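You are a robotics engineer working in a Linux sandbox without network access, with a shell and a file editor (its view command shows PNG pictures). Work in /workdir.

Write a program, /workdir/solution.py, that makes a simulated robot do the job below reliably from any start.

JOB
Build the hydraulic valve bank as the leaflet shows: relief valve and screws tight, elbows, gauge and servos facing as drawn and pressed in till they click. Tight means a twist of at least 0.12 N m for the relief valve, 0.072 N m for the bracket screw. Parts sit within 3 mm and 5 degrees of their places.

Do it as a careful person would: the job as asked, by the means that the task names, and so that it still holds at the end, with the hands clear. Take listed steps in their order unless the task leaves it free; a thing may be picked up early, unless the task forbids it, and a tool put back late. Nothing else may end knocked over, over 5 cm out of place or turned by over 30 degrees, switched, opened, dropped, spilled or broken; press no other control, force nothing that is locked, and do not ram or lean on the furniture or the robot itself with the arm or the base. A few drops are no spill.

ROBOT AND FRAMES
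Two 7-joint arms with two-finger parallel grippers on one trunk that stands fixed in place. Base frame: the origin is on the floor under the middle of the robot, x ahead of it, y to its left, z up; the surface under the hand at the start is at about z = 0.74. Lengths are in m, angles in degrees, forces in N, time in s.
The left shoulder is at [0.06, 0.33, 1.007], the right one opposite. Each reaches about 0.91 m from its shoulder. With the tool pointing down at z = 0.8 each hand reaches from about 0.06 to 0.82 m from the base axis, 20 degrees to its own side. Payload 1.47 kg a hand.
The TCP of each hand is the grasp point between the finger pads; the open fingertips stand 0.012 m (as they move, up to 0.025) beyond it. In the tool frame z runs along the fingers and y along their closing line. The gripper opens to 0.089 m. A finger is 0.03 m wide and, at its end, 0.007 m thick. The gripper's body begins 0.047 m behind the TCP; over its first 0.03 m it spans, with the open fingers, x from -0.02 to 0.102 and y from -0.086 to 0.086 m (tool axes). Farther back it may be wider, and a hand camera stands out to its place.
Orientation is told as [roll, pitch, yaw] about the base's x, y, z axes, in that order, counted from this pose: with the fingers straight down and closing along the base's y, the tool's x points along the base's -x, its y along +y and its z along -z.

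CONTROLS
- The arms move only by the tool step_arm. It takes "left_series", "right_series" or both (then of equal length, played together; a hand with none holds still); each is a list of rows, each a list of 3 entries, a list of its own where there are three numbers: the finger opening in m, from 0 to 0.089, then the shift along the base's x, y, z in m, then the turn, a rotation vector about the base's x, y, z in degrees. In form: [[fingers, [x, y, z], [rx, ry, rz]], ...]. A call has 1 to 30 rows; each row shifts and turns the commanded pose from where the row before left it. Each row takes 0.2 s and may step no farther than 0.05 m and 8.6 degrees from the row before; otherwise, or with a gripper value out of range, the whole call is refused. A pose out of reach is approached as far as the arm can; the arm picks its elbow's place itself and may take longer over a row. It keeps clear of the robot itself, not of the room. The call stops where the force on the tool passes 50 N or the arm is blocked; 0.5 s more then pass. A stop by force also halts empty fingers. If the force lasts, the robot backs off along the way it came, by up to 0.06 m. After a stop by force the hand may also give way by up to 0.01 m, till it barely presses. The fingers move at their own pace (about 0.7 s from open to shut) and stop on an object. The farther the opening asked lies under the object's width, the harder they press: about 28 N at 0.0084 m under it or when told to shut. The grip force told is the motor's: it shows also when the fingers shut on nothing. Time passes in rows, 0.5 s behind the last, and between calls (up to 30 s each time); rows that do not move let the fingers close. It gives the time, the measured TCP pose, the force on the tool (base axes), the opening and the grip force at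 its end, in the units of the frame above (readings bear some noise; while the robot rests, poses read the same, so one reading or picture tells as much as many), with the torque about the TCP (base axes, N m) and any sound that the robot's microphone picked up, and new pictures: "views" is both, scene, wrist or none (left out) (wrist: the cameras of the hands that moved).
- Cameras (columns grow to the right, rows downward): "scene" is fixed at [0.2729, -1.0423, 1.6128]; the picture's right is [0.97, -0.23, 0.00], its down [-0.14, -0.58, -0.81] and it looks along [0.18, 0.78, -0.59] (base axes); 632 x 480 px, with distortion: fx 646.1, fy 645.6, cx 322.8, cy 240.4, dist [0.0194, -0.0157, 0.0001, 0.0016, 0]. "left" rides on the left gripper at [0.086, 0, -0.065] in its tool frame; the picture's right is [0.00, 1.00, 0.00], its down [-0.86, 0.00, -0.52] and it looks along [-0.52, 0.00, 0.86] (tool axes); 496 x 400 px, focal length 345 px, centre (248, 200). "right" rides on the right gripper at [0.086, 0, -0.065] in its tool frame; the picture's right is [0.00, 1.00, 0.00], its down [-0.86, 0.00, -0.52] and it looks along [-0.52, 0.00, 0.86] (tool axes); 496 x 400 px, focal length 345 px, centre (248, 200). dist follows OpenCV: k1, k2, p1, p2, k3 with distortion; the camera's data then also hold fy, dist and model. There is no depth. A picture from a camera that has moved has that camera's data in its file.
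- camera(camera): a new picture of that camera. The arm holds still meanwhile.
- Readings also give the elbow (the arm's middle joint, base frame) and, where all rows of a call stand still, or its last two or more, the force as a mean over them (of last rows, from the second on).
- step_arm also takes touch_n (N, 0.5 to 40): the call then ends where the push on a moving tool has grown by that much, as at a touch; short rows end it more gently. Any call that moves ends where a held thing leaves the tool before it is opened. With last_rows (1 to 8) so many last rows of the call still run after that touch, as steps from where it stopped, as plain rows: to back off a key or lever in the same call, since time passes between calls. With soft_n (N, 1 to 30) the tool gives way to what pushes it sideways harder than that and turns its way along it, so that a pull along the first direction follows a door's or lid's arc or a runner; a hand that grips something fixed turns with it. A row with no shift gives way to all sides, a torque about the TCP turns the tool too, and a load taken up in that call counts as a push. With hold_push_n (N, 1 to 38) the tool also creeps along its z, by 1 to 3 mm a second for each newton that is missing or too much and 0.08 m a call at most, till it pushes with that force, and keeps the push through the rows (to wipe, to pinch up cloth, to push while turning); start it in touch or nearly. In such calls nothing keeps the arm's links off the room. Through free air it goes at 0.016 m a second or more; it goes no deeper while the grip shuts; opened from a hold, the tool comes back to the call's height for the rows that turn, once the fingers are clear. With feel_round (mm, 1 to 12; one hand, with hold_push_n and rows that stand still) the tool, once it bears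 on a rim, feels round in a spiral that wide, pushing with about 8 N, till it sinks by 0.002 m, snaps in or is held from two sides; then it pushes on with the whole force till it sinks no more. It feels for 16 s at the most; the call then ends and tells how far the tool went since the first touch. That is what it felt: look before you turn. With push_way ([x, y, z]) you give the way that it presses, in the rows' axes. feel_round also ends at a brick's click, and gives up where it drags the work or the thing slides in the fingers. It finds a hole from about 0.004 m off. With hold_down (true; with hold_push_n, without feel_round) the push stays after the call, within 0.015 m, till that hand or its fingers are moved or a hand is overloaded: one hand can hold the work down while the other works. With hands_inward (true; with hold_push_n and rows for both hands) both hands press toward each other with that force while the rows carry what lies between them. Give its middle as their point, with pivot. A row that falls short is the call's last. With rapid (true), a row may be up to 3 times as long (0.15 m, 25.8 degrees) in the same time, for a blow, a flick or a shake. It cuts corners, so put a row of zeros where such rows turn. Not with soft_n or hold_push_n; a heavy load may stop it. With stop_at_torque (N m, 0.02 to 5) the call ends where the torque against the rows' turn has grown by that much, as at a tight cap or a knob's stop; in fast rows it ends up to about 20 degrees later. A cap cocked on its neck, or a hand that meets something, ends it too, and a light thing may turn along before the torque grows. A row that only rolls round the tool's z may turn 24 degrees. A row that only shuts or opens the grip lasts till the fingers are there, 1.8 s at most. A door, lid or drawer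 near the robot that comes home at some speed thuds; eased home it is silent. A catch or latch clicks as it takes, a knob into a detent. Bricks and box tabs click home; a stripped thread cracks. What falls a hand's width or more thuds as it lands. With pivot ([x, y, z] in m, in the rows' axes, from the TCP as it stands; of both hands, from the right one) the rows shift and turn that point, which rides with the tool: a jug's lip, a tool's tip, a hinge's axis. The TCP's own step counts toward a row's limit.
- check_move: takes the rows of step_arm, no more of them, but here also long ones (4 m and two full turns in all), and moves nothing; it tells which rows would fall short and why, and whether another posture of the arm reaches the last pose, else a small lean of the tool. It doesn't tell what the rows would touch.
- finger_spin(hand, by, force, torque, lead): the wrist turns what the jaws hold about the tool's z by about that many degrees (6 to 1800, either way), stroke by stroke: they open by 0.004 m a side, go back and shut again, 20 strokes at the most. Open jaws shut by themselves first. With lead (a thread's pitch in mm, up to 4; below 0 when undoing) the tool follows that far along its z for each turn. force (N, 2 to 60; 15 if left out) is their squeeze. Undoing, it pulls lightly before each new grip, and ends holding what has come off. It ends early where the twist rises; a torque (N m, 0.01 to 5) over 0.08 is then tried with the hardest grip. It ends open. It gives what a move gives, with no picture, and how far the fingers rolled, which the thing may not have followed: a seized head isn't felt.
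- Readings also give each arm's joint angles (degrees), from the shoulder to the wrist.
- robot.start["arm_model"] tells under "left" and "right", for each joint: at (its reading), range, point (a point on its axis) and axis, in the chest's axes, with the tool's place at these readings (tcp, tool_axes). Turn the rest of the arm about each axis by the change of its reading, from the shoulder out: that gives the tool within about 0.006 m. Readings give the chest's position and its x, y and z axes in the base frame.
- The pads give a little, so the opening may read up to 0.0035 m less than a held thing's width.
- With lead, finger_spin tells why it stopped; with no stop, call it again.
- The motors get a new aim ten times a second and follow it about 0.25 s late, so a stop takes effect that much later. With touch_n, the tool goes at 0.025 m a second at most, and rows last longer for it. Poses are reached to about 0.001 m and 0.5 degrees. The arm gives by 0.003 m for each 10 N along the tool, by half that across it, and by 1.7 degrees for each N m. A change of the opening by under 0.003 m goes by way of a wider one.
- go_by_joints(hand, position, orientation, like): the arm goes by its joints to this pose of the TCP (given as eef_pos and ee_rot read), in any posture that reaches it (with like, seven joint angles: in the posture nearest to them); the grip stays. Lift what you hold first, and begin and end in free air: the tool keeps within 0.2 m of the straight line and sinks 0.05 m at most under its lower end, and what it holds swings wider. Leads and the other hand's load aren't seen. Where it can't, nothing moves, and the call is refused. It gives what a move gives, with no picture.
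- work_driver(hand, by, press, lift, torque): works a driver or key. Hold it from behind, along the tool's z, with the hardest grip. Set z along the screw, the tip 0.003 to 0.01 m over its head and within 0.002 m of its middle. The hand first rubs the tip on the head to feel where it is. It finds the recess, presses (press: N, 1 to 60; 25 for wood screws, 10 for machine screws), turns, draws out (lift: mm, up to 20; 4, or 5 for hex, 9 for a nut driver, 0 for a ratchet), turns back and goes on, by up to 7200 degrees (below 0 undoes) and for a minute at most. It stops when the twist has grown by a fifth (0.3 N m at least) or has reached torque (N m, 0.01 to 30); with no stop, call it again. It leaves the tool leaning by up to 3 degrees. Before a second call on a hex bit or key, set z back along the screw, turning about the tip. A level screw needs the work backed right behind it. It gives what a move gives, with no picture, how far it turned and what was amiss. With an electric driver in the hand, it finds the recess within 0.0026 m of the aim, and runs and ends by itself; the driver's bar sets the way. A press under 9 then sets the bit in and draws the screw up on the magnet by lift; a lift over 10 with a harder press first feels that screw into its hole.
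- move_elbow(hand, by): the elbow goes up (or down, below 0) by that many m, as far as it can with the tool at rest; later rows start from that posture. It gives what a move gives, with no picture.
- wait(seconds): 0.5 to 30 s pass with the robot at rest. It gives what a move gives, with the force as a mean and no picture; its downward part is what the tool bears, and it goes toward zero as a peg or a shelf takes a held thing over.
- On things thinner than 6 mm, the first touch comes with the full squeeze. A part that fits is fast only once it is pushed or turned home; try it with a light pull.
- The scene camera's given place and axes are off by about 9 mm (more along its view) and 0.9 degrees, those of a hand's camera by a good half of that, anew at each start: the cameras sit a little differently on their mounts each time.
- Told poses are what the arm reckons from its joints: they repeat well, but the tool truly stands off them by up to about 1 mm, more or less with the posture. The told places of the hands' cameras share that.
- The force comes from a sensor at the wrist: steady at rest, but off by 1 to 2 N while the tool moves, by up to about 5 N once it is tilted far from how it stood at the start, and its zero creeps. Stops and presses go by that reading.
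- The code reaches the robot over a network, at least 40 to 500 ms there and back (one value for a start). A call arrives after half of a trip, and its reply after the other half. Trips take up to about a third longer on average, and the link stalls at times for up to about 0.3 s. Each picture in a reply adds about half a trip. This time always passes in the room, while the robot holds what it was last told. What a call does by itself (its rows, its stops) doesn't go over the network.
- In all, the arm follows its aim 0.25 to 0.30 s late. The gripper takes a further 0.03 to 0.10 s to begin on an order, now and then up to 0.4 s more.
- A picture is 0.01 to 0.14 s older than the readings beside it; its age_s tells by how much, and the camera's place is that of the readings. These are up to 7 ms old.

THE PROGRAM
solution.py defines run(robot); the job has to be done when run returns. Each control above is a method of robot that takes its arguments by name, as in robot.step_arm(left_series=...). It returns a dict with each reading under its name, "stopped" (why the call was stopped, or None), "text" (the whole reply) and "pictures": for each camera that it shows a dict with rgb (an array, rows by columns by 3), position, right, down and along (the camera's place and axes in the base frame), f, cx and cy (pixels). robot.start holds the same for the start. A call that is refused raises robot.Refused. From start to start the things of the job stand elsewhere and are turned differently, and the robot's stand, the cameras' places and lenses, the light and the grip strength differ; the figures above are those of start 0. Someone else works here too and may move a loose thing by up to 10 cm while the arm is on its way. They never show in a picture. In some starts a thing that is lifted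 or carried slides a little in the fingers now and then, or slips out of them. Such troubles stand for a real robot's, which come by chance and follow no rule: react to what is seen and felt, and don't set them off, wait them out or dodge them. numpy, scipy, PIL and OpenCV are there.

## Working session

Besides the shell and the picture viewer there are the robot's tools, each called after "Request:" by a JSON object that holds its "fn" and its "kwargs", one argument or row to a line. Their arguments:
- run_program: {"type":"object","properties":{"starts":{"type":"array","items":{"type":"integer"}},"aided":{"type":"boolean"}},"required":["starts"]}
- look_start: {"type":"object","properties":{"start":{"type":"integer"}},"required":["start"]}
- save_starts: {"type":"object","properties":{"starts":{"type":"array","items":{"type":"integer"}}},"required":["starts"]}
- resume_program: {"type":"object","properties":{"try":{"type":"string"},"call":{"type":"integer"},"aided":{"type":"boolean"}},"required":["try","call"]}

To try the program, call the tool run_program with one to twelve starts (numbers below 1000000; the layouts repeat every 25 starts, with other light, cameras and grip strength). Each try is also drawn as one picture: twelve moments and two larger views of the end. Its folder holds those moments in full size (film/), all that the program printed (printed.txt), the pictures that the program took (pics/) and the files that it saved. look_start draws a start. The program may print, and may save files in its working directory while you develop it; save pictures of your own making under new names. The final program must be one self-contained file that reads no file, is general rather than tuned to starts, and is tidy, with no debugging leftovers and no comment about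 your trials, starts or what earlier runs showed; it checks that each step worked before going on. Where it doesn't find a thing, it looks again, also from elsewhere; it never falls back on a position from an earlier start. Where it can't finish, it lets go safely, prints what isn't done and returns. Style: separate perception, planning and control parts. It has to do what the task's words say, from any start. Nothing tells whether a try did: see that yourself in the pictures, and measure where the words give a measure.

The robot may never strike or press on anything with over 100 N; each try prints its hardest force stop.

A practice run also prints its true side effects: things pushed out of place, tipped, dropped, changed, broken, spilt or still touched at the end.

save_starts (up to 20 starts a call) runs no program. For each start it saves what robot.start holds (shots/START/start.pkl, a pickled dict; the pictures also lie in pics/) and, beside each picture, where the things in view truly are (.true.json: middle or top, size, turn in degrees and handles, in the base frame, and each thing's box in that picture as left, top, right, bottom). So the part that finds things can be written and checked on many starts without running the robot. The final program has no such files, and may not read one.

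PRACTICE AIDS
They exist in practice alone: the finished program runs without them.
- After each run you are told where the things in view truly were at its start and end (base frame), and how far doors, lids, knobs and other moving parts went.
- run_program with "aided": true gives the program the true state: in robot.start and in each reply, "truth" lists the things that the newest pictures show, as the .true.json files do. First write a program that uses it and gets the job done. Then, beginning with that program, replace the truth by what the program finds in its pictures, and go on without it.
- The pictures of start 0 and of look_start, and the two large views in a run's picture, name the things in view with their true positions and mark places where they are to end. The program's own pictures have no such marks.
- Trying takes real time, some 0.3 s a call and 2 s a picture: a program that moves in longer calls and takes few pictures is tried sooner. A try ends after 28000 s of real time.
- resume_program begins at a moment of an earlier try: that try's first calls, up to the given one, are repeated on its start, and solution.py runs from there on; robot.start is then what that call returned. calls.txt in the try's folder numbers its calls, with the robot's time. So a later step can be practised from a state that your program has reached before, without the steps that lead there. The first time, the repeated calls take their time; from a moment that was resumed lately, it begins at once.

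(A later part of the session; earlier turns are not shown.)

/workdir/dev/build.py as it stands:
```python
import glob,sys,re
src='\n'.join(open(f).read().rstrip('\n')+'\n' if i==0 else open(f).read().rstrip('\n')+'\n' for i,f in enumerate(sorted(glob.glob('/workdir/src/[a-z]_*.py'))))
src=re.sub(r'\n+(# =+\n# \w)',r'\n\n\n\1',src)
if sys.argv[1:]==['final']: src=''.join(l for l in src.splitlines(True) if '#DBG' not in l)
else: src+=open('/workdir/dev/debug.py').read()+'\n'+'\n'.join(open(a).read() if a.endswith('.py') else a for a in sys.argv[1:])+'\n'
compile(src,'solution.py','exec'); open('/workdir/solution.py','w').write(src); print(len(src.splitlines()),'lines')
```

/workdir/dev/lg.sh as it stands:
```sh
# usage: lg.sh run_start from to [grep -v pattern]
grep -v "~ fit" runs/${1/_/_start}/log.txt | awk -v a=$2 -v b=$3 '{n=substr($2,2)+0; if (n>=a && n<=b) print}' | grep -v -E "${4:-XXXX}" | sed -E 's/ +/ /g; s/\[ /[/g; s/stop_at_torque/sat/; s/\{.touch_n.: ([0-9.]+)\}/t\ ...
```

```bash
cd /workdir; W=175 bash dev/lg.sh 046_67 232 242 "moved|park|travel|block" | head -12; W=175 bash dev/lg.sh 046_67 385 393 "moved|park|travel|block" | head; grep -A6 "= squaring [1-9-]" runs/046_start67/log.txt | sed -E 's/ +/ /g' | cut -c1-150; W=175 bash dev/lg.sh 046_72 703 722 "moved|park|travel|block|STROKE" | head -20
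```

```text
 430.2 #232 . step t4 [574.3 97.8 809.4] f [0. -0.1 0.2] tz-0.01 gap14.5 g28.2 j7 52.9 
 432.7 #233 . step t3 [574.3 97. 802.7] f [0.1 -0.1 0.8] tz-0.01 gap14.5 g27.8 j7 53.1 stopped in row 6: TOUCH
 435.9 #235 check coupling 1
 435.9 #236 ~ seated 74 (v236) coupling m0.87 [573.7 97.2 770.1] yaw-106.4 up[0 0 100] e[-1.3 0.2 -1.6] tyaw103.0 tilt0
 435.9 #236 off [0.4 0.1 0.2]
 435.9 #236 = find_placed -0.1284 
 435.9 #236 fill coupling 2
 435.9 #236 fetch coupling m0.77 [416.3 257.9 739.9] yaw-3.3 up[0 0 100] e[-0.7 -0.1 0.1] tyaw-58.0 tilt0 coupling 2
 435.9 #236 = grasp (left [416.3 257.9 771.3] tilt0 q[10 4 1 151 0 25 -7], hold w15 slant0 [-0. 0. 31.5]) [11s]
 442.8 #238 ~ follow 75 (v238) coupling m0.82 [416.9 258.6 739.9] yaw-3.3 up[0 0 100] e[-0.1 0.7 0.1] tyaw-58.0 tilt0
 446.9 #239 . step t6 [415.9 257.7 787.4] f [-0.2 -0.2 0.2] tz-0.01 gap21.5 g0.1 j7 -6.7 
 449.7 #240 . step t4 [417.2 258.4 774.1] f [-0.1 -0.1 0.6] tz-0.01 gap21.5 g0.0 j7 -7.9 stopped in row 9: TOUCH
 762.4 #386 = search (red elbow m0.84 [462.4 7. 745. ] yaw-52.3 up[-100 0 0] e[-0.6 1. -1. ] tyaw32.0 tilt90) 
 762.4 #386 fetch red elbow m0.84 [462.4 7. 745. ] yaw-52.3 up[-100 0 0] e[-0.6 1. -1. ] tyaw32.0 tilt90 red elbow
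 762.4 #386 = grasp (right [463.4 -1.5 770.7] tilt40 q[56 35 -4 107 -44 59 135], hold w21 slant130 [-22.2 -4.5 15. ]) [37s]
 784.3 #389 ~ follow 117 (v389) red elbow m0.84 [463.8 6.1 745. ] yaw-46.0 up[-100 0 0] e[0.7 0.1 -1. ] tyaw32.0 tilt90
 788.5 #390 . step t6 [464.7 -3.4 786. ] f [0.1 1.4 1.2] tz-0.09 gap28.5 g0.0 j7 134.2 
 790.9 #391 . step t4 [464.3 -1.7 775.9] f [0. 1.3 1.5] tz-0.12 gap28.0 g0.0 j7 135.0 stopped in row 8: TOUCH
 792.9 #392 PRINT red elbow: the fingers met something on their way down
 792.9 #392 examine red elbow m0.84 [463.8 6.1 745. ] yaw-46.0 up[-100 0 0] e[0.7 0.1 -1. ] tyaw32.0 tilt90
1684.4 #849 = squaring 23.87 
1686.5 #850 . step {'touch_n': 6} [598.4 230.7 793.3] f [0.5 0. 0.4] tz0.02 gap31.2 g28.0 j7 78.3 stopped in row 6 (left hand): TOUCH; the commanded p
1691.0 #853 ~ follow 195 (v853) servo m0.88 [594.6 231.1 806.8] yaw91.1 up[ -1 7 100] e[-0.2 -0.9 -1.6] tyaw93.0 tilt2
1691.0 #853 moved [ 0.1 0.4 -1.8] [ 1.2 -1.1 -1. ]
1691.0 #853 HELD kept [ -3 9 100] e[-0.2 -1.1 0.3] tyaw93.0 tilt2
1691.0 #853 = seating (0, 0) 
1691.0 #853 insert servo 3 0 0
1095.1 #706 = search (bracket screw m0.62 [575.3 -313.4 752.1] yaw-1.2 up[0 0 100] e[-1.7 -324.4 -45.9] tyaw-169.0 tilt0) 
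1095.1 #706 fetch bracket screw m0.62 [575.3 -313.4 752.1] yaw-1.2 up[0 0 100] e[-1.7 -324.4 -45.9] tyaw-169.0 tilt0 bracket screw 2
1095.1 #706 = grasp (right [575.3 -313.4 773.4] tilt0 q[2 25 0 118 0 37 33], hold w9 slant0 [-0. 0. 21.3]) 
1105.6 #712 ~ follow 182 (v712) bracket screw m0.38 [573.4 -313.2 752.1] yaw-1.2 up[0 0 100] e[-3.6 -324.2 -45.9] tyaw-169.0 tilt0
1105.6 #712 PRINT bracket screw 2: the bracket screw is not where it was
1105.6 #712 examine bracket screw m0.62 [575.3 -313.4 752.1] yaw-1.2 up[0 0 100] e[-1.7 -324.4 -45.9] tyaw-169.0 tilt0
1114.4 #720 = search (bracket screw m0.61 [575.2 -314.6 752. ] yaw4.6 up[0 0 100] e[-1.8 -325.7 -46. ] tyaw-169.0 tilt0) 
1114.4 #720 fetch bracket screw m0.61 [575.2 -314.6 752. ] yaw4.6 up[0 0 100] e[-1.8 -325.7 -46. ] tyaw-169.0 tilt0 bracket screw 2
1114.4 #720 = grasp (right [575.2 -314.6 773.3] tilt0 q[2 25 0 118 0 37 27], hold w9 slant0 [0. 0. 21.3]) 
```

```bash
cd /workdir && ls && wc -l src/*.py && python dev/build.py "MOST_STEPS=24" && wc -l solution.py && tail -5 solution.py
```

```text
dev
pics
runs
shots
solution.py
src
start0
tmp
    85 src/a_geometry.py
   219 src/b_models.py
   344 src/c_views.py
   370 src/d_search.py
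   549 src/e_planning.py
   595 src/f_control.py
  2162 total
2316 lines
2316 solution.py
UNTIL=16
def resumed(job):
    while len(job.bench.fitted)<UNTIL and job.fill(next_seat(job.bench)): pass

MOST_STEPS=24
```

```bash
cd /workdir && cat src/f_control.py
```

```text
# ======================================================================================
# Control
# ======================================================================================

LOOKING_WIDTH = 60 * MM
RETREAT = 45 * MM
MOST_STEPS = 40
PROBES = [0 * X, *turn(Z, np.arange(0, 720, 120) + [0, 0, 0, 60, 60, 60]) @ X * 1.4 * MM, *turn(Z, np.arange(0, 1080, 108)) @ X * 2.6 * MM]


class NoWay(Mishap):
    """The robot does not go the way that was planned."""


class Slip(Mishap):
    """The held part has left the fingers."""


class Askew(Mishap):
    """The part in a seat has to be taken out and fitted anew."""


class Arm:
    """One arm with its gripper and its camera."""

    def __init__(self, robot, side):
        self.robot, self.side = robot, side
        self.chain, self.camera = Chain(robot.start, side), Camera()
        self.held = None  # the part between the fingers, with its pose in the tool's frame
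        self.hold = None
        self.clicked = False  # the last thing heard was a part going home
        self.note(robot.start)
        self.opening = min(self.gap, 0.089)

    @property
    def stance(self):
        return Stance(self.side, self.tool, self.joints)

    def note(self, reply, may_stop=False):
        """Takes in a reply's readings, and tells whether the call was stopped."""
        rotation = Rotation.from_euler("xyz", reply[f"{self.side}_ee_rot"], degrees=True).as_matrix()
        self.tool = pose(rotation @ TOOL_DOWN, reply[f"{self.side}_eef_pos"])
        self.joints, self.gap = np.array(reply[f"{self.side}_joint angles"]), reply[f"{self.side}_finger_gap"]
        self.push, self.stopped = reply[f"{self.side}_force"][2], reply.get("stopped") or ""
        self.listen(reply)
        if self.held and self.gap < 2 * MM:
            self.held = None
            raise Slip("the part has slipped out of the fingers")
        if self.stopped and not may_stop:
            raise Mishap(self.stopped)
        return bool(self.stopped)

    def listen(self, reply):
        for sound in re.findall(r"\b(snap|click|pop)\b", reply.get("text", "").partition("heard")[2]):
            self.clicked = sound != "pop"

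    def steps(self, shift, twist, count, **options):
        """Shifts and turns the tool in equal rows, and tells whether it was stopped on the way."""
        row = [float(self.opening), np.divide(shift, count).tolist(), np.divide(twist, count).tolist()]
        return any(self.note(self.robot.step_arm(**{f"{self.side}_series": [row] * min(30, left)}, **options), bool(options))
                   for left in range(count, 0, -30))

    def move(self, goal, stride=0.025, **options):
        """Goes straight to a pose."""
        shift, twist = goal[:3, 3] - self.tool[:3, 3], np.degrees(rotvec(goal[:3, :3] @ self.tool[:3, :3].T))
        return self.steps(shift, twist, int(max(norm(shift) / stride, norm(twist) / 6)) + 1, **options)

    def rise(self, height, stride=0.015, **options):
        return self.move(shifted(self.tool, height * Z), stride, **options)

    def swing(self, joints, splits=4):
        """Goes by the joints to a posture; in shorter legs, where the robot finds no way at once."""
        tool = self.chain.forward(joints[None])[0][0]
        angles = Rotation.from_matrix(tool[:3, :3] @ TOOL_DOWN).as_euler("xyz", degrees=True)
        try:
            self.note(self.robot.go_by_joints(hand=self.side, position=tool[:3, 3].tolist(), orientation=angles.tolist(),
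                                              like=joints.tolist()))
        except self.robot.Refused:
            if not splits:
                raise NoWay("there is no free way for the arm") from None
            self.swing((self.joints + joints) / 2, splits - 1)
            self.swing(joints, splits - 1)

    def set_fingers(self, opening):
        if abs(opening - self.opening) > MM:
            self.opening = opening
            self.steps((0, 0, 0), (0, 0, 0), 1)

    def picture(self):
        reply = self.robot.camera(camera=self.side)
        self.listen(reply)
        return View(self.camera, reply["pictures"][self.side], self.tool, self.gap)

    def look(self):
        """A view without the held part, whose pose in the fingers is checked first."""
        view = self.picture().develop()
        if not self.held:
            return view
        self.held.pose = find_held(self.held, view)
        return view.behind(self.held.kind.shape, self.tool @ self.held.pose)

    def calibrate(self):
        views = []
        for opening in (0.02, 0.05, 0.089):
            self.set_fingers(opening)
            views.append(self.picture())
        self.camera.calibrate(views)

    def come_down(self, goal):
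        """Lowers the open hand to a pose from over it."""
        if self.move(shifted(goal, 16 * MM * Z), 5 * MM, touch_n=6) or (
                self.move(goal, 2 * MM, touch_n=4) and self.tool[2, 3] > goal[2, 3] + 2 * MM):
            raise Mishap("the fingers met something on their way down")
        if not self.stopped and norm(goal[:3, 3] - self.tool[:3, 3]) > 0.6 * MM:
            self.move(goal, touch_n=4)

    def grip(self, width, rough=False):
        self.set_fingers(0)
        if self.gap < 2 * MM or not (rough or -4 * MM < self.gap - width < 2 * MM):
            self.set_fingers(width + PLAY)
            raise Mishap("the fingers did not shut squarely on the part")

    def take(self, part, hold):
        """Comes down on a part and shuts the fingers on it. Returns it with its pose in the tool's frame."""
        goal = part.pose @ hold.tool
        self.come_down(goal)
        short = apply(inverse(self.tool), goal[:3, 3]) * [1, 0, 1]
        self.grip(hold.width, hold.rough)
        return Thing(part.kind, shifted(inverse(hold.tool), short))

    def wrest(self, angle):
        """Turns the gripped part about the vertical, bearing down so that what it stands in stays put."""
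        if angle:
            self.touch_down(6)
            self.steps((0, 0, 0), angle * Z, 8, pivot=(self.tool[:3, :3] @ self.held.middle).tolist())

    def let_go(self, width):
        self.held = None
        self.set_fingers(width + PLAY)
        self.rise(RETREAT)

    def roll(self, angle, step=20, **options):
        """Turns the hand about its own axis, counter-clockwise as seen from above."""
        return self.steps((0, 0, 0), -angle * self.tool[:3, 2], int(abs(angle) / step) + 1, **options)

    def touch_down(self, force):
        self.rise(-18 * MM, MM, touch_n=force)

    def pull(self, height):
        """Lifts the gripped part a little, and tells whether its seat holds it fast."""
        before = self.push
        self.rise(height)
        return self.push < min(before, 0) - 1.8

    def unseat(self):
        """Draws the gripped part a little way out of its seat."""
        for _ in range(6):
            if not (self.pull(3.5 * MM) or self.clicked):
                return
            self.touch_down(6)
        raise Mishap("the part does not come loose")

    def press_in(self):
        """Presses a part home. If no click is heard, a light pull tells whether it is fast."""
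        self.touch_down(14)
        if not self.clicked:
            self.clicked = self.pull(1.5 * MM)
            self.touch_down(20)


class Screwing:
    """The strokes by which a hand, open round a part's head, runs it down its thread and tightens it."""

    FREE_TURN = 1000  # degrees that the relief valve goes before it nears its seat

    def __init__(self, arm, width, angle):
        self.arm, self.width, self.angle, self.short = arm, width, angle, max(angle / 2, -44)
        self.start, self.first_roll = arm.tool, arm.joints[6]

    def go_back(self):
        self.arm.set_fingers(self.width + PLAY)
        self.arm.rise(self.start[2, 3] - self.arm.tool[2, 3])
        self.arm.roll(np.copysign(self.arm.joints[6] - self.first_roll, -self.angle))
        self.arm.move(self.start)

    def spin(self, angle):
        """Long, quick strokes, till the part has gone so far or holds back."""
        arm = self.arm
        for done in np.arange(0, angle, -self.angle):
            arm.set_fingers(0)
            free = arm.gap > self.width / 2 and not arm.roll(max(self.angle, done - angle), stop_at_torque=0.08) and arm.gap > self.width / 2
            self.go_back()
            if not free:
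                break

    def run_down(self):
        self.spin(self.FREE_TURN)

    def meets(self, twist):
        """Turns the gripped part slowly, and tells whether it met a twist."""
        arm = self.arm
        return arm.roll(self.short, 3, stop_at_torque=twist) and "torque grew" in arm.stopped and arm.gap > self.width / 2

    def resists(self, twist):
        """One tightening stroke. Bearing down keeps the block from turning."""
        self.arm.grip(self.width)
        self.arm.rise(-2.5 * MM)
        met = self.meets(twist)
        self.go_back()
        return met

    def tighten(self, most, least):
        """Tells whether the part has come tight. Weak fingers never feel the full twist, so less is asked with each stroke."""
        self.run_down()
        return any(self.resists(most / 2) and any(map(self.resists, np.linspace(most, least, 7))) for _ in range(8))


class LowScrewing(Screwing):
    """Strokes for a bracket screw. The fingertips only hold its head firmly where they touch the plate."""

    HEAD, LEAD, THREAD = 4 * MM, 0.8 * MM, 5 * MM

    def __init__(self, arm, width, angle):
        arm.touch_down(3)
        self.plate = arm.tool[2, 3] - finger_reach(arm.gap)
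        arm.rise(1.5 * MM)
        super().__init__(arm, width, angle)

    def head_height(self):
        """How far the head stands over the plate, as the shut fingertips feel it."""
        arm = self.arm
        arm.rise(15 * MM)
        arm.set_fingers(0)
        arm.touch_down(3)
        height = arm.tool[2, 3] - finger_reach(0) - self.plate - self.HEAD
        arm.rise(2 * MM)
        if height > self.THREAD + 2 * MM:
            raise Askew("the screw has not found its hole")
        self.go_back()
        return height

    def run_down(self):
        for _ in range(6):
            height = self.head_height()
            if height < MM:
                for _ in np.arange(-110, height / self.LEAD * 360, -2 * self.short):
                    self.resists(0.04)
                return
            self.spin(height / self.LEAD * 360 + 270)
        raise Mishap("the screw does not go down")

    def resists(self, twist):
        """One tightening stroke. The pads slip on so small a head before it comes to harm, and draw it tighter as they do."""
        self.arm.touch_down(3)
        self.arm.grip(self.width)
        met = self.meets(twist)
        self.arm.roll(self.short, 3)
        self.go_back()
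        return met


class Job:
    """Fills the seats one by one. One arm works at a time; the other waits at its side of the bench."""

    def __init__(self, robot):
        self.robot = robot
        self.arms = {side: Arm(robot, side) for side in ("left", "right")}
        self.arm = self.arms["right"]
        self.bench = Workbench()
        self.surveys = self.setbacks = 0
        self.placed = None     # the part that stands in the seat in hand
        self.fast = False      # it has clicked or come tight
        self.lost_at = None    # where a part was when it went missing

    def planner(self, moved=None):
        return Planner(self.bench, {side: arm.chain for side, arm in self.arms.items()}, moved, self.setbacks)

    # Getting about

    def travel(self, goal, width):
        """Takes an arm to a stance over whatever is in the way. It arrives with its fingers open for a width."""
        if goal.side != self.arm.side:
            self.park()
            self.arm = self.arms[goal.side]
        arm, planner = self.arm, self.planner()
        load = apply(arm.held.pose, arm.held.kind.shape.corners) if arm.held else np.zeros((1, 3))
        for lowest in (0, 0.16, 0.27):
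            with contextlib.suppress(NoWay):
                via, postures = planner.route(arm.stance, goal, width, load, lowest)
                if norm(via[:3, 3] - arm.tool[:3, 3]) > 2 * MM:
                    arm.move(via)
                arm.set_fingers(0 if arm.held else width + PLAY)
                for joints in postures:
                    arm.swing(joints)
                if norm(goal.tool[:3, 3] - arm.tool[:3, 3]) > 8 * MM:
                    arm.move(goal.tool)
                return
        raise Mishap("there is no free way for the arm")

    def park(self):
        self.travel(self.planner().stance(self.arm.side, survey_poses(self.arm.chain)[-1]), LOOKING_WIDTH)

    # Looking

    def survey(self):
        """Looks the whole bench over with both cameras."""
        views, planner = [], self.planner()
        for side in sorted(self.arms, key=lambda name: name != self.arm.side):
            own = []
            for tool in survey_poses(self.arms[side].chain, self.surveys):
                with contextlib.suppress(Mishap):
                    self.travel(planner.stance(side, tool), 0.089 - PLAY)
                    if not (own or self.surveys):
                        self.arm.calibrate()
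                    own.append(self.arm.picture())
            if not self.surveys:
                self.arm.camera.learn_bench(own)
            views += [view.develop() for view in own]
        self.surveys += 1
        self.bench.survey(views)

    def inspect(self, point, distance=0.15, earlier=()):
        """Two views of a place from different sides, counting an earlier one."""
        views = list(earlier)
        while len(views) < 2:
            arms = [self.arm] + [arm for arm in self.arms.values() if arm is not self.arm and not (views or self.arm.held)]
            self.travel(self.planner().viewpoint(point, distance, {arm.side: arm.joints for arm in arms}, views), LOOKING_WIDTH)
            views.append(self.arm.look())
        return views

    def examine(self, part):
        """Finds out from close by how a part lies."""
        views = self.inspect(part.middle, 0.13 + part.kind.shape.radius)
        for found in self.search_anew(part, views):
            found.sure, found.failures = norm(found.middle - part.middle) < 0.04, part.failures

    def search_anew(self, part, views):
        self.bench.loose.remove(part)
        found = self.bench.search(part.kind, views, [part.pose])
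        self.lost_at = None if found else part.middle
        return found

    def look_for(self, kind):
        """Looks for a missing part round where it was last seen, or else all over the bench."""
        if self.lost_at is None:
            self.survey()
        else:
            point, self.lost_at = np.r_[self.lost_at[:2], TABLE], None
            self.bench.search(kind, self.inspect(point, 0.3))

    def follow_block(self, views):
        if not self.bench.follow_block(views):
            raise Mishap("the block is not where it was")

    def look_for_block(self):
        """Finds the block after it has moved. The part that stands in its seat has gone along."""
        before = self.bench.block.pose
        self.bench.block.failures += 1
        self.arm.rise(max(0, TABLE + 0.16 - self.arm.tool[2, 3]))
        if not self.bench.find_block(self.inspect(self.bench.block.middle, 0.24 + 0.04 * (self.bench.block.failures % 4))):
            raise Mishap("the block is not to be seen")
        if self.placed:
            self.placed.pose = self.bench.block.pose @ inverse(before) @ self.placed.pose

    # Handling

    def fetch(self, part, seat):
        """Picks a part up. One that is hard to get at is first drawn or lifted into the open."""
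        planner = self.planner(part)
        part.failures, part.sure = part.failures + 1, False
        grasp, otherwise = planner.grasp(part, seat, self.arm.side), part.failures % 3 == 0
        dragging = bool(grasp) == otherwise and planner.dragging(part)
        if dragging:
            self.drag(part, *dragging)
            return
        grasp = grasp or planner.grasp(part, seat, self.arm.side, rough=True)
        if not grasp:
            if part.failures > 2:
                self.bench.loose.remove(part)
            raise Mishap(f"there is no way to take hold of the {part.kind.name}")
        self.pick(part, *grasp)

    def drag(self, part, stance, shift):
        self.travel(self.planner(part).hover(stance, 0, ((0, 35), (0, 20))), 0)
        self.arm.set_fingers(0)
        if self.arm.move(shifted(stance.tool, -4 * MM * Z), 2 * MM, touch_n=3):
            self.arm.steps(shift, (0, 0, 0), 12, hold_push_n=3, push_way=[0, 0, -1])
            part.pose = shifted(part.pose, shift)
        self.arm.rise(RETREAT)

    def pick(self, part, stance, hold):
        planner = self.planner(part)
        self.travel(planner.hover(stance, hold.width, ((45, 30), (25, 35), (0, 45), (0, 30))), hold.width)
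        arm, views = self.arm, [self.arm.look()]
        found = follow(part, self.bench.before_block(views), FLAT)
        if found.merit < LEAST_MERIT:
            raise Mishap(f"the {part.kind.name} is not where it was")
        part.pose = found.pose
        try:
            arm.held, arm.hold = arm.take(part, hold), hold
            self.bench.loose.remove(part)
            arm.wrest(planner.squaring(part))
        finally:
            arm.rise(RETREAT, 0.01)
        arm.look()

    def deliver(self, seat):
        """Takes the held part to its seat or, if it can't get there in this hold, to a better place on the bench."""
        arm = self.arm
        hold = replace(arm.hold, tool=inverse(arm.held.pose))
        seating = arm.held.failures < 2 and self.planner().seating(arm.side, seat, hold)
        if seating:
            self.insert(seat, *seating)
        else:
            self.lay_down(seat)

    def lay_down(self, seat):
        arm, planner = self.arm, self.planner()
        part = Thing(arm.held.kind, arm.tool @ arm.held.pose)
        part.pose = planner.laying(arm.side, part, seat, replace(arm.hold, tool=inverse(arm.held.pose)))
        goal = part.pose @ inverse(arm.held.pose)
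        self.travel(planner.hover(planner.stance(arm.side, goal), arm.hold.width, ((0, 35), (0, 20))), arm.hold.width)
        if not arm.move(shifted(goal, 6 * MM * Z), 5 * MM, touch_n=4):
            arm.move(shifted(goal, -3 * MM * Z), 1.5 * MM, touch_n=2.5)
        self.bench.loose.append(part)
        arm.let_go(arm.hold.width)

    def insert(self, seat, angle, rise):
        """Lowers the held part into its seat by sight and by feel, and lets it go at the height `rise` or where it stops."""
        arm, fitting, planner = self.arm, FITTINGS[seat.kind], self.planner()

        def aim(height):
            return shifted(self.bench.seat_pose(seat) @ pose(turn(Z, angle)), height * Z) @ inverse(arm.held.pose)

        def height():
            return (arm.tool - aim(0))[2, 3]

        def enters(shift):
            arm.move(shifted(aim(max(height(), fitting.depth * MM) + 2 * MM * shift.any()), shift), touch_n=4)
            for _ in range(2):
                arm.rise(rise - MM - height(), 1.5 * MM, touch_n=3)
                if height() < (fitting.depth * MM + (rise if fitting.twists else fitting.let_go[1] * MM)) / 2:
                    return True
            return False

        offsets = [(0, fitting.depth + above - rise / MM) for above in (35, 25, 15)]
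        self.travel(planner.hover(planner.stance(arm.side, aim(rise)), arm.hold.width, offsets), arm.hold.width)
        arm.clicked = False
        try:
            for above in (10, 4, 2):
                self.follow_block([arm.look()])
                arm.move(aim((fitting.depth + above) * MM), 4 * MM, touch_n=4)
            if not any(enters(shift) for shift in PROBES if height() < (fitting.depth + 4) * MM):
                arm.held.failures += 1
                raise Mishap(f"the {seat.name} did not go in")
        except Mishap:
            arm.rise(25 * MM)
            raise
        self.placed = Thing(seat.kind, arm.tool @ arm.held.pose)
        self.bench.loose.append(self.placed)
        arm.let_go(arm.hold.width)
        self.fast = fitting.clicks and arm.clicked

    def find_placed(self, seat, views):
        """Finds the part in its seat anew. Returns how far it has to be turned, or None if it isn't seen there."""
        self.follow_block([view.behind(seat.kind.shape, self.placed.pose) for view in views])
        found = faced(find_seated(seat.kind, self.bench.seat_pose(seat), self.bench.before_block(views)), views)
        if not found or found.merit < 0.9 * LEAST_MERIT:
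            return None
        self.placed.pose = pose(pointed(found.pose[:3, :3]), found.pose[:3, 3])
        return wrap(heading(self.bench.block.pose[:3, 0]) - heading(found.pose[:3, 0]))

    def height(self, seat):
        return (self.placed.pose - self.bench.seat_pose(seat))[2, 3]

    def check(self, seat):
        """Looks at the part in its seat, and works on it if it isn't finished."""
        fitting, views = FITTINGS[seat.kind], [self.arm.look()]
        steep = angle_between(views[0].eye - self.placed.middle, Z) < 55 and views[0].sees(self.placed.middle)
        angle = self.find_placed(seat, views) if steep else None
        if angle is None:
            views = self.inspect(self.placed.middle, earlier=views if steep else ())
            angle = self.find_placed(seat, views)
        if angle is None:
            self.search_anew(self.placed, views)
            self.placed = None
            raise Mishap(f"the {seat.name} is not in its seat")
        height = self.height(seat) / MM
        home = (self.fast and height < 3.5) or (height < 2 and not fitting.last_grip)
        if home and not (fitting.clicks and abs(angle) > (3.5 if fitting.swivels else 90)):
            self.bench.loose.remove(self.placed)
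            self.bench.fit(seat)
            self.placed = None
        elif fitting.last_grip and height < fitting.depth and (fitting.swivels or abs(angle) < 90):
            self.fast = home
            self.fasten(seat, -200 if fitting.twists else angle * fitting.swivels)
        else:
            raise Askew(f"the {seat.name} sits askew")

    def fasten(self, seat, angle):
        """Takes the part in its seat from straight above, to turn it by an angle and press it in, or to screw it tight."""
        fitting, planner = FITTINGS[seat.kind], self.planner(self.placed)

        def target():
            return Thing(seat.kind, shifted(self.placed.pose, -self.height(seat) * Z * fitting.swivels))

        grip = planner.last_grip(target(), angle, self.arm.side)
        if not grip:
            raise Askew(f"the {seat.name} can't be reached from above")
        stance, hold, room = grip
        self.travel(planner.hover(stance, hold.width, ((0, 45), (0, 35), (0, 25))), hold.width)
        arm, needed = self.arm, self.find_placed(seat, [self.arm.look()])
        if needed is None:
            raise Mishap(f"the {seat.name} can't be made out")
        if seat.kind.round:
            hold.tool = pose(self.placed.pose[:3, :3].T @ stance.tool[:3, :3], hold.tool[:3, 3])
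        arm.clicked, self.fast, tight = self.fast, False, False
        try:
            arm.come_down(target().pose @ hold.tool)
            if fitting.twists:
                tight = (LowScrewing if seat.kind is SCREW else Screwing)(arm, hold.width, room).tighten(*fitting.twists)
            elif fitting.swivels or not arm.clicked:
                arm.grip(hold.width)
                if fitting.swivels and abs(needed) > 1.5:
                    if seat.kind is not GAUGE:  # only the gauge turns while it is home
                        arm.unseat()
                    arm.roll(room + wrap(needed - angle), 6)
                if room == angle:
                    arm.press_in()
        finally:
            arm.let_go(hold.width)
            self.fast = tight if fitting.twists else arm.clicked

    # The job

    def step(self, seat):
        """Does the next thing that a seat needs, by what is known now."""
        parts = parts_for(seat, self.bench)
        if not self.bench.block.sure:
            self.look_for_block()
        elif self.arm.held:
            self.deliver(seat)
        elif self.placed:
            self.check(seat)
        elif self.lost_at is not None or not parts:
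            self.look_for(seat.kind)
        elif not parts[0].sure:
            self.examine(parts[0])
        else:
            self.fetch(parts[0], seat)

    def fill(self, seat):
        """Works on a seat till it is finished, and tells whether it is."""
        self.setbacks = 0
        for _ in range(MOST_STEPS):
            try:
                self.step(seat)
            except Mishap as mishap:
                print(f"{seat.name}: {mishap}")
                self.setbacks += 1
                if isinstance(mishap, Slip):
                    self.lost_at = self.arm.tool[:3, 3]
                elif isinstance(mishap, Askew):
                    self.placed.sure, self.placed = seat.kind is not SCREW, None
            if seat in self.bench.fitted:
                return True
        return False

    def build(self):
        for self.arm in self.arms.values():
            self.park()
        while not self.bench.block and self.surveys < 3:
            self.survey()
        while self.bench.block and len(self.bench.fitted) < len(SEATS) and self.fill(next_seat(self.bench)):
            pass

    def leave(self):
        """Puts down what is held, takes the hand away and tells what is left undone."""
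        for self.setbacks in range(4):
            with contextlib.suppress(Mishap):
                if self.arm.held:
                    self.lay_down(next_seat(self.bench))
                self.park()
                break
        undone = [seat.name for seat in SEATS if seat not in self.bench.fitted]
        print("Not done: " + ", ".join(undone) if undone else "The valve bank is built.")


def run(robot):
    job = Job(robot)
    try:
        job.build()
    finally:
        job.leave()
```

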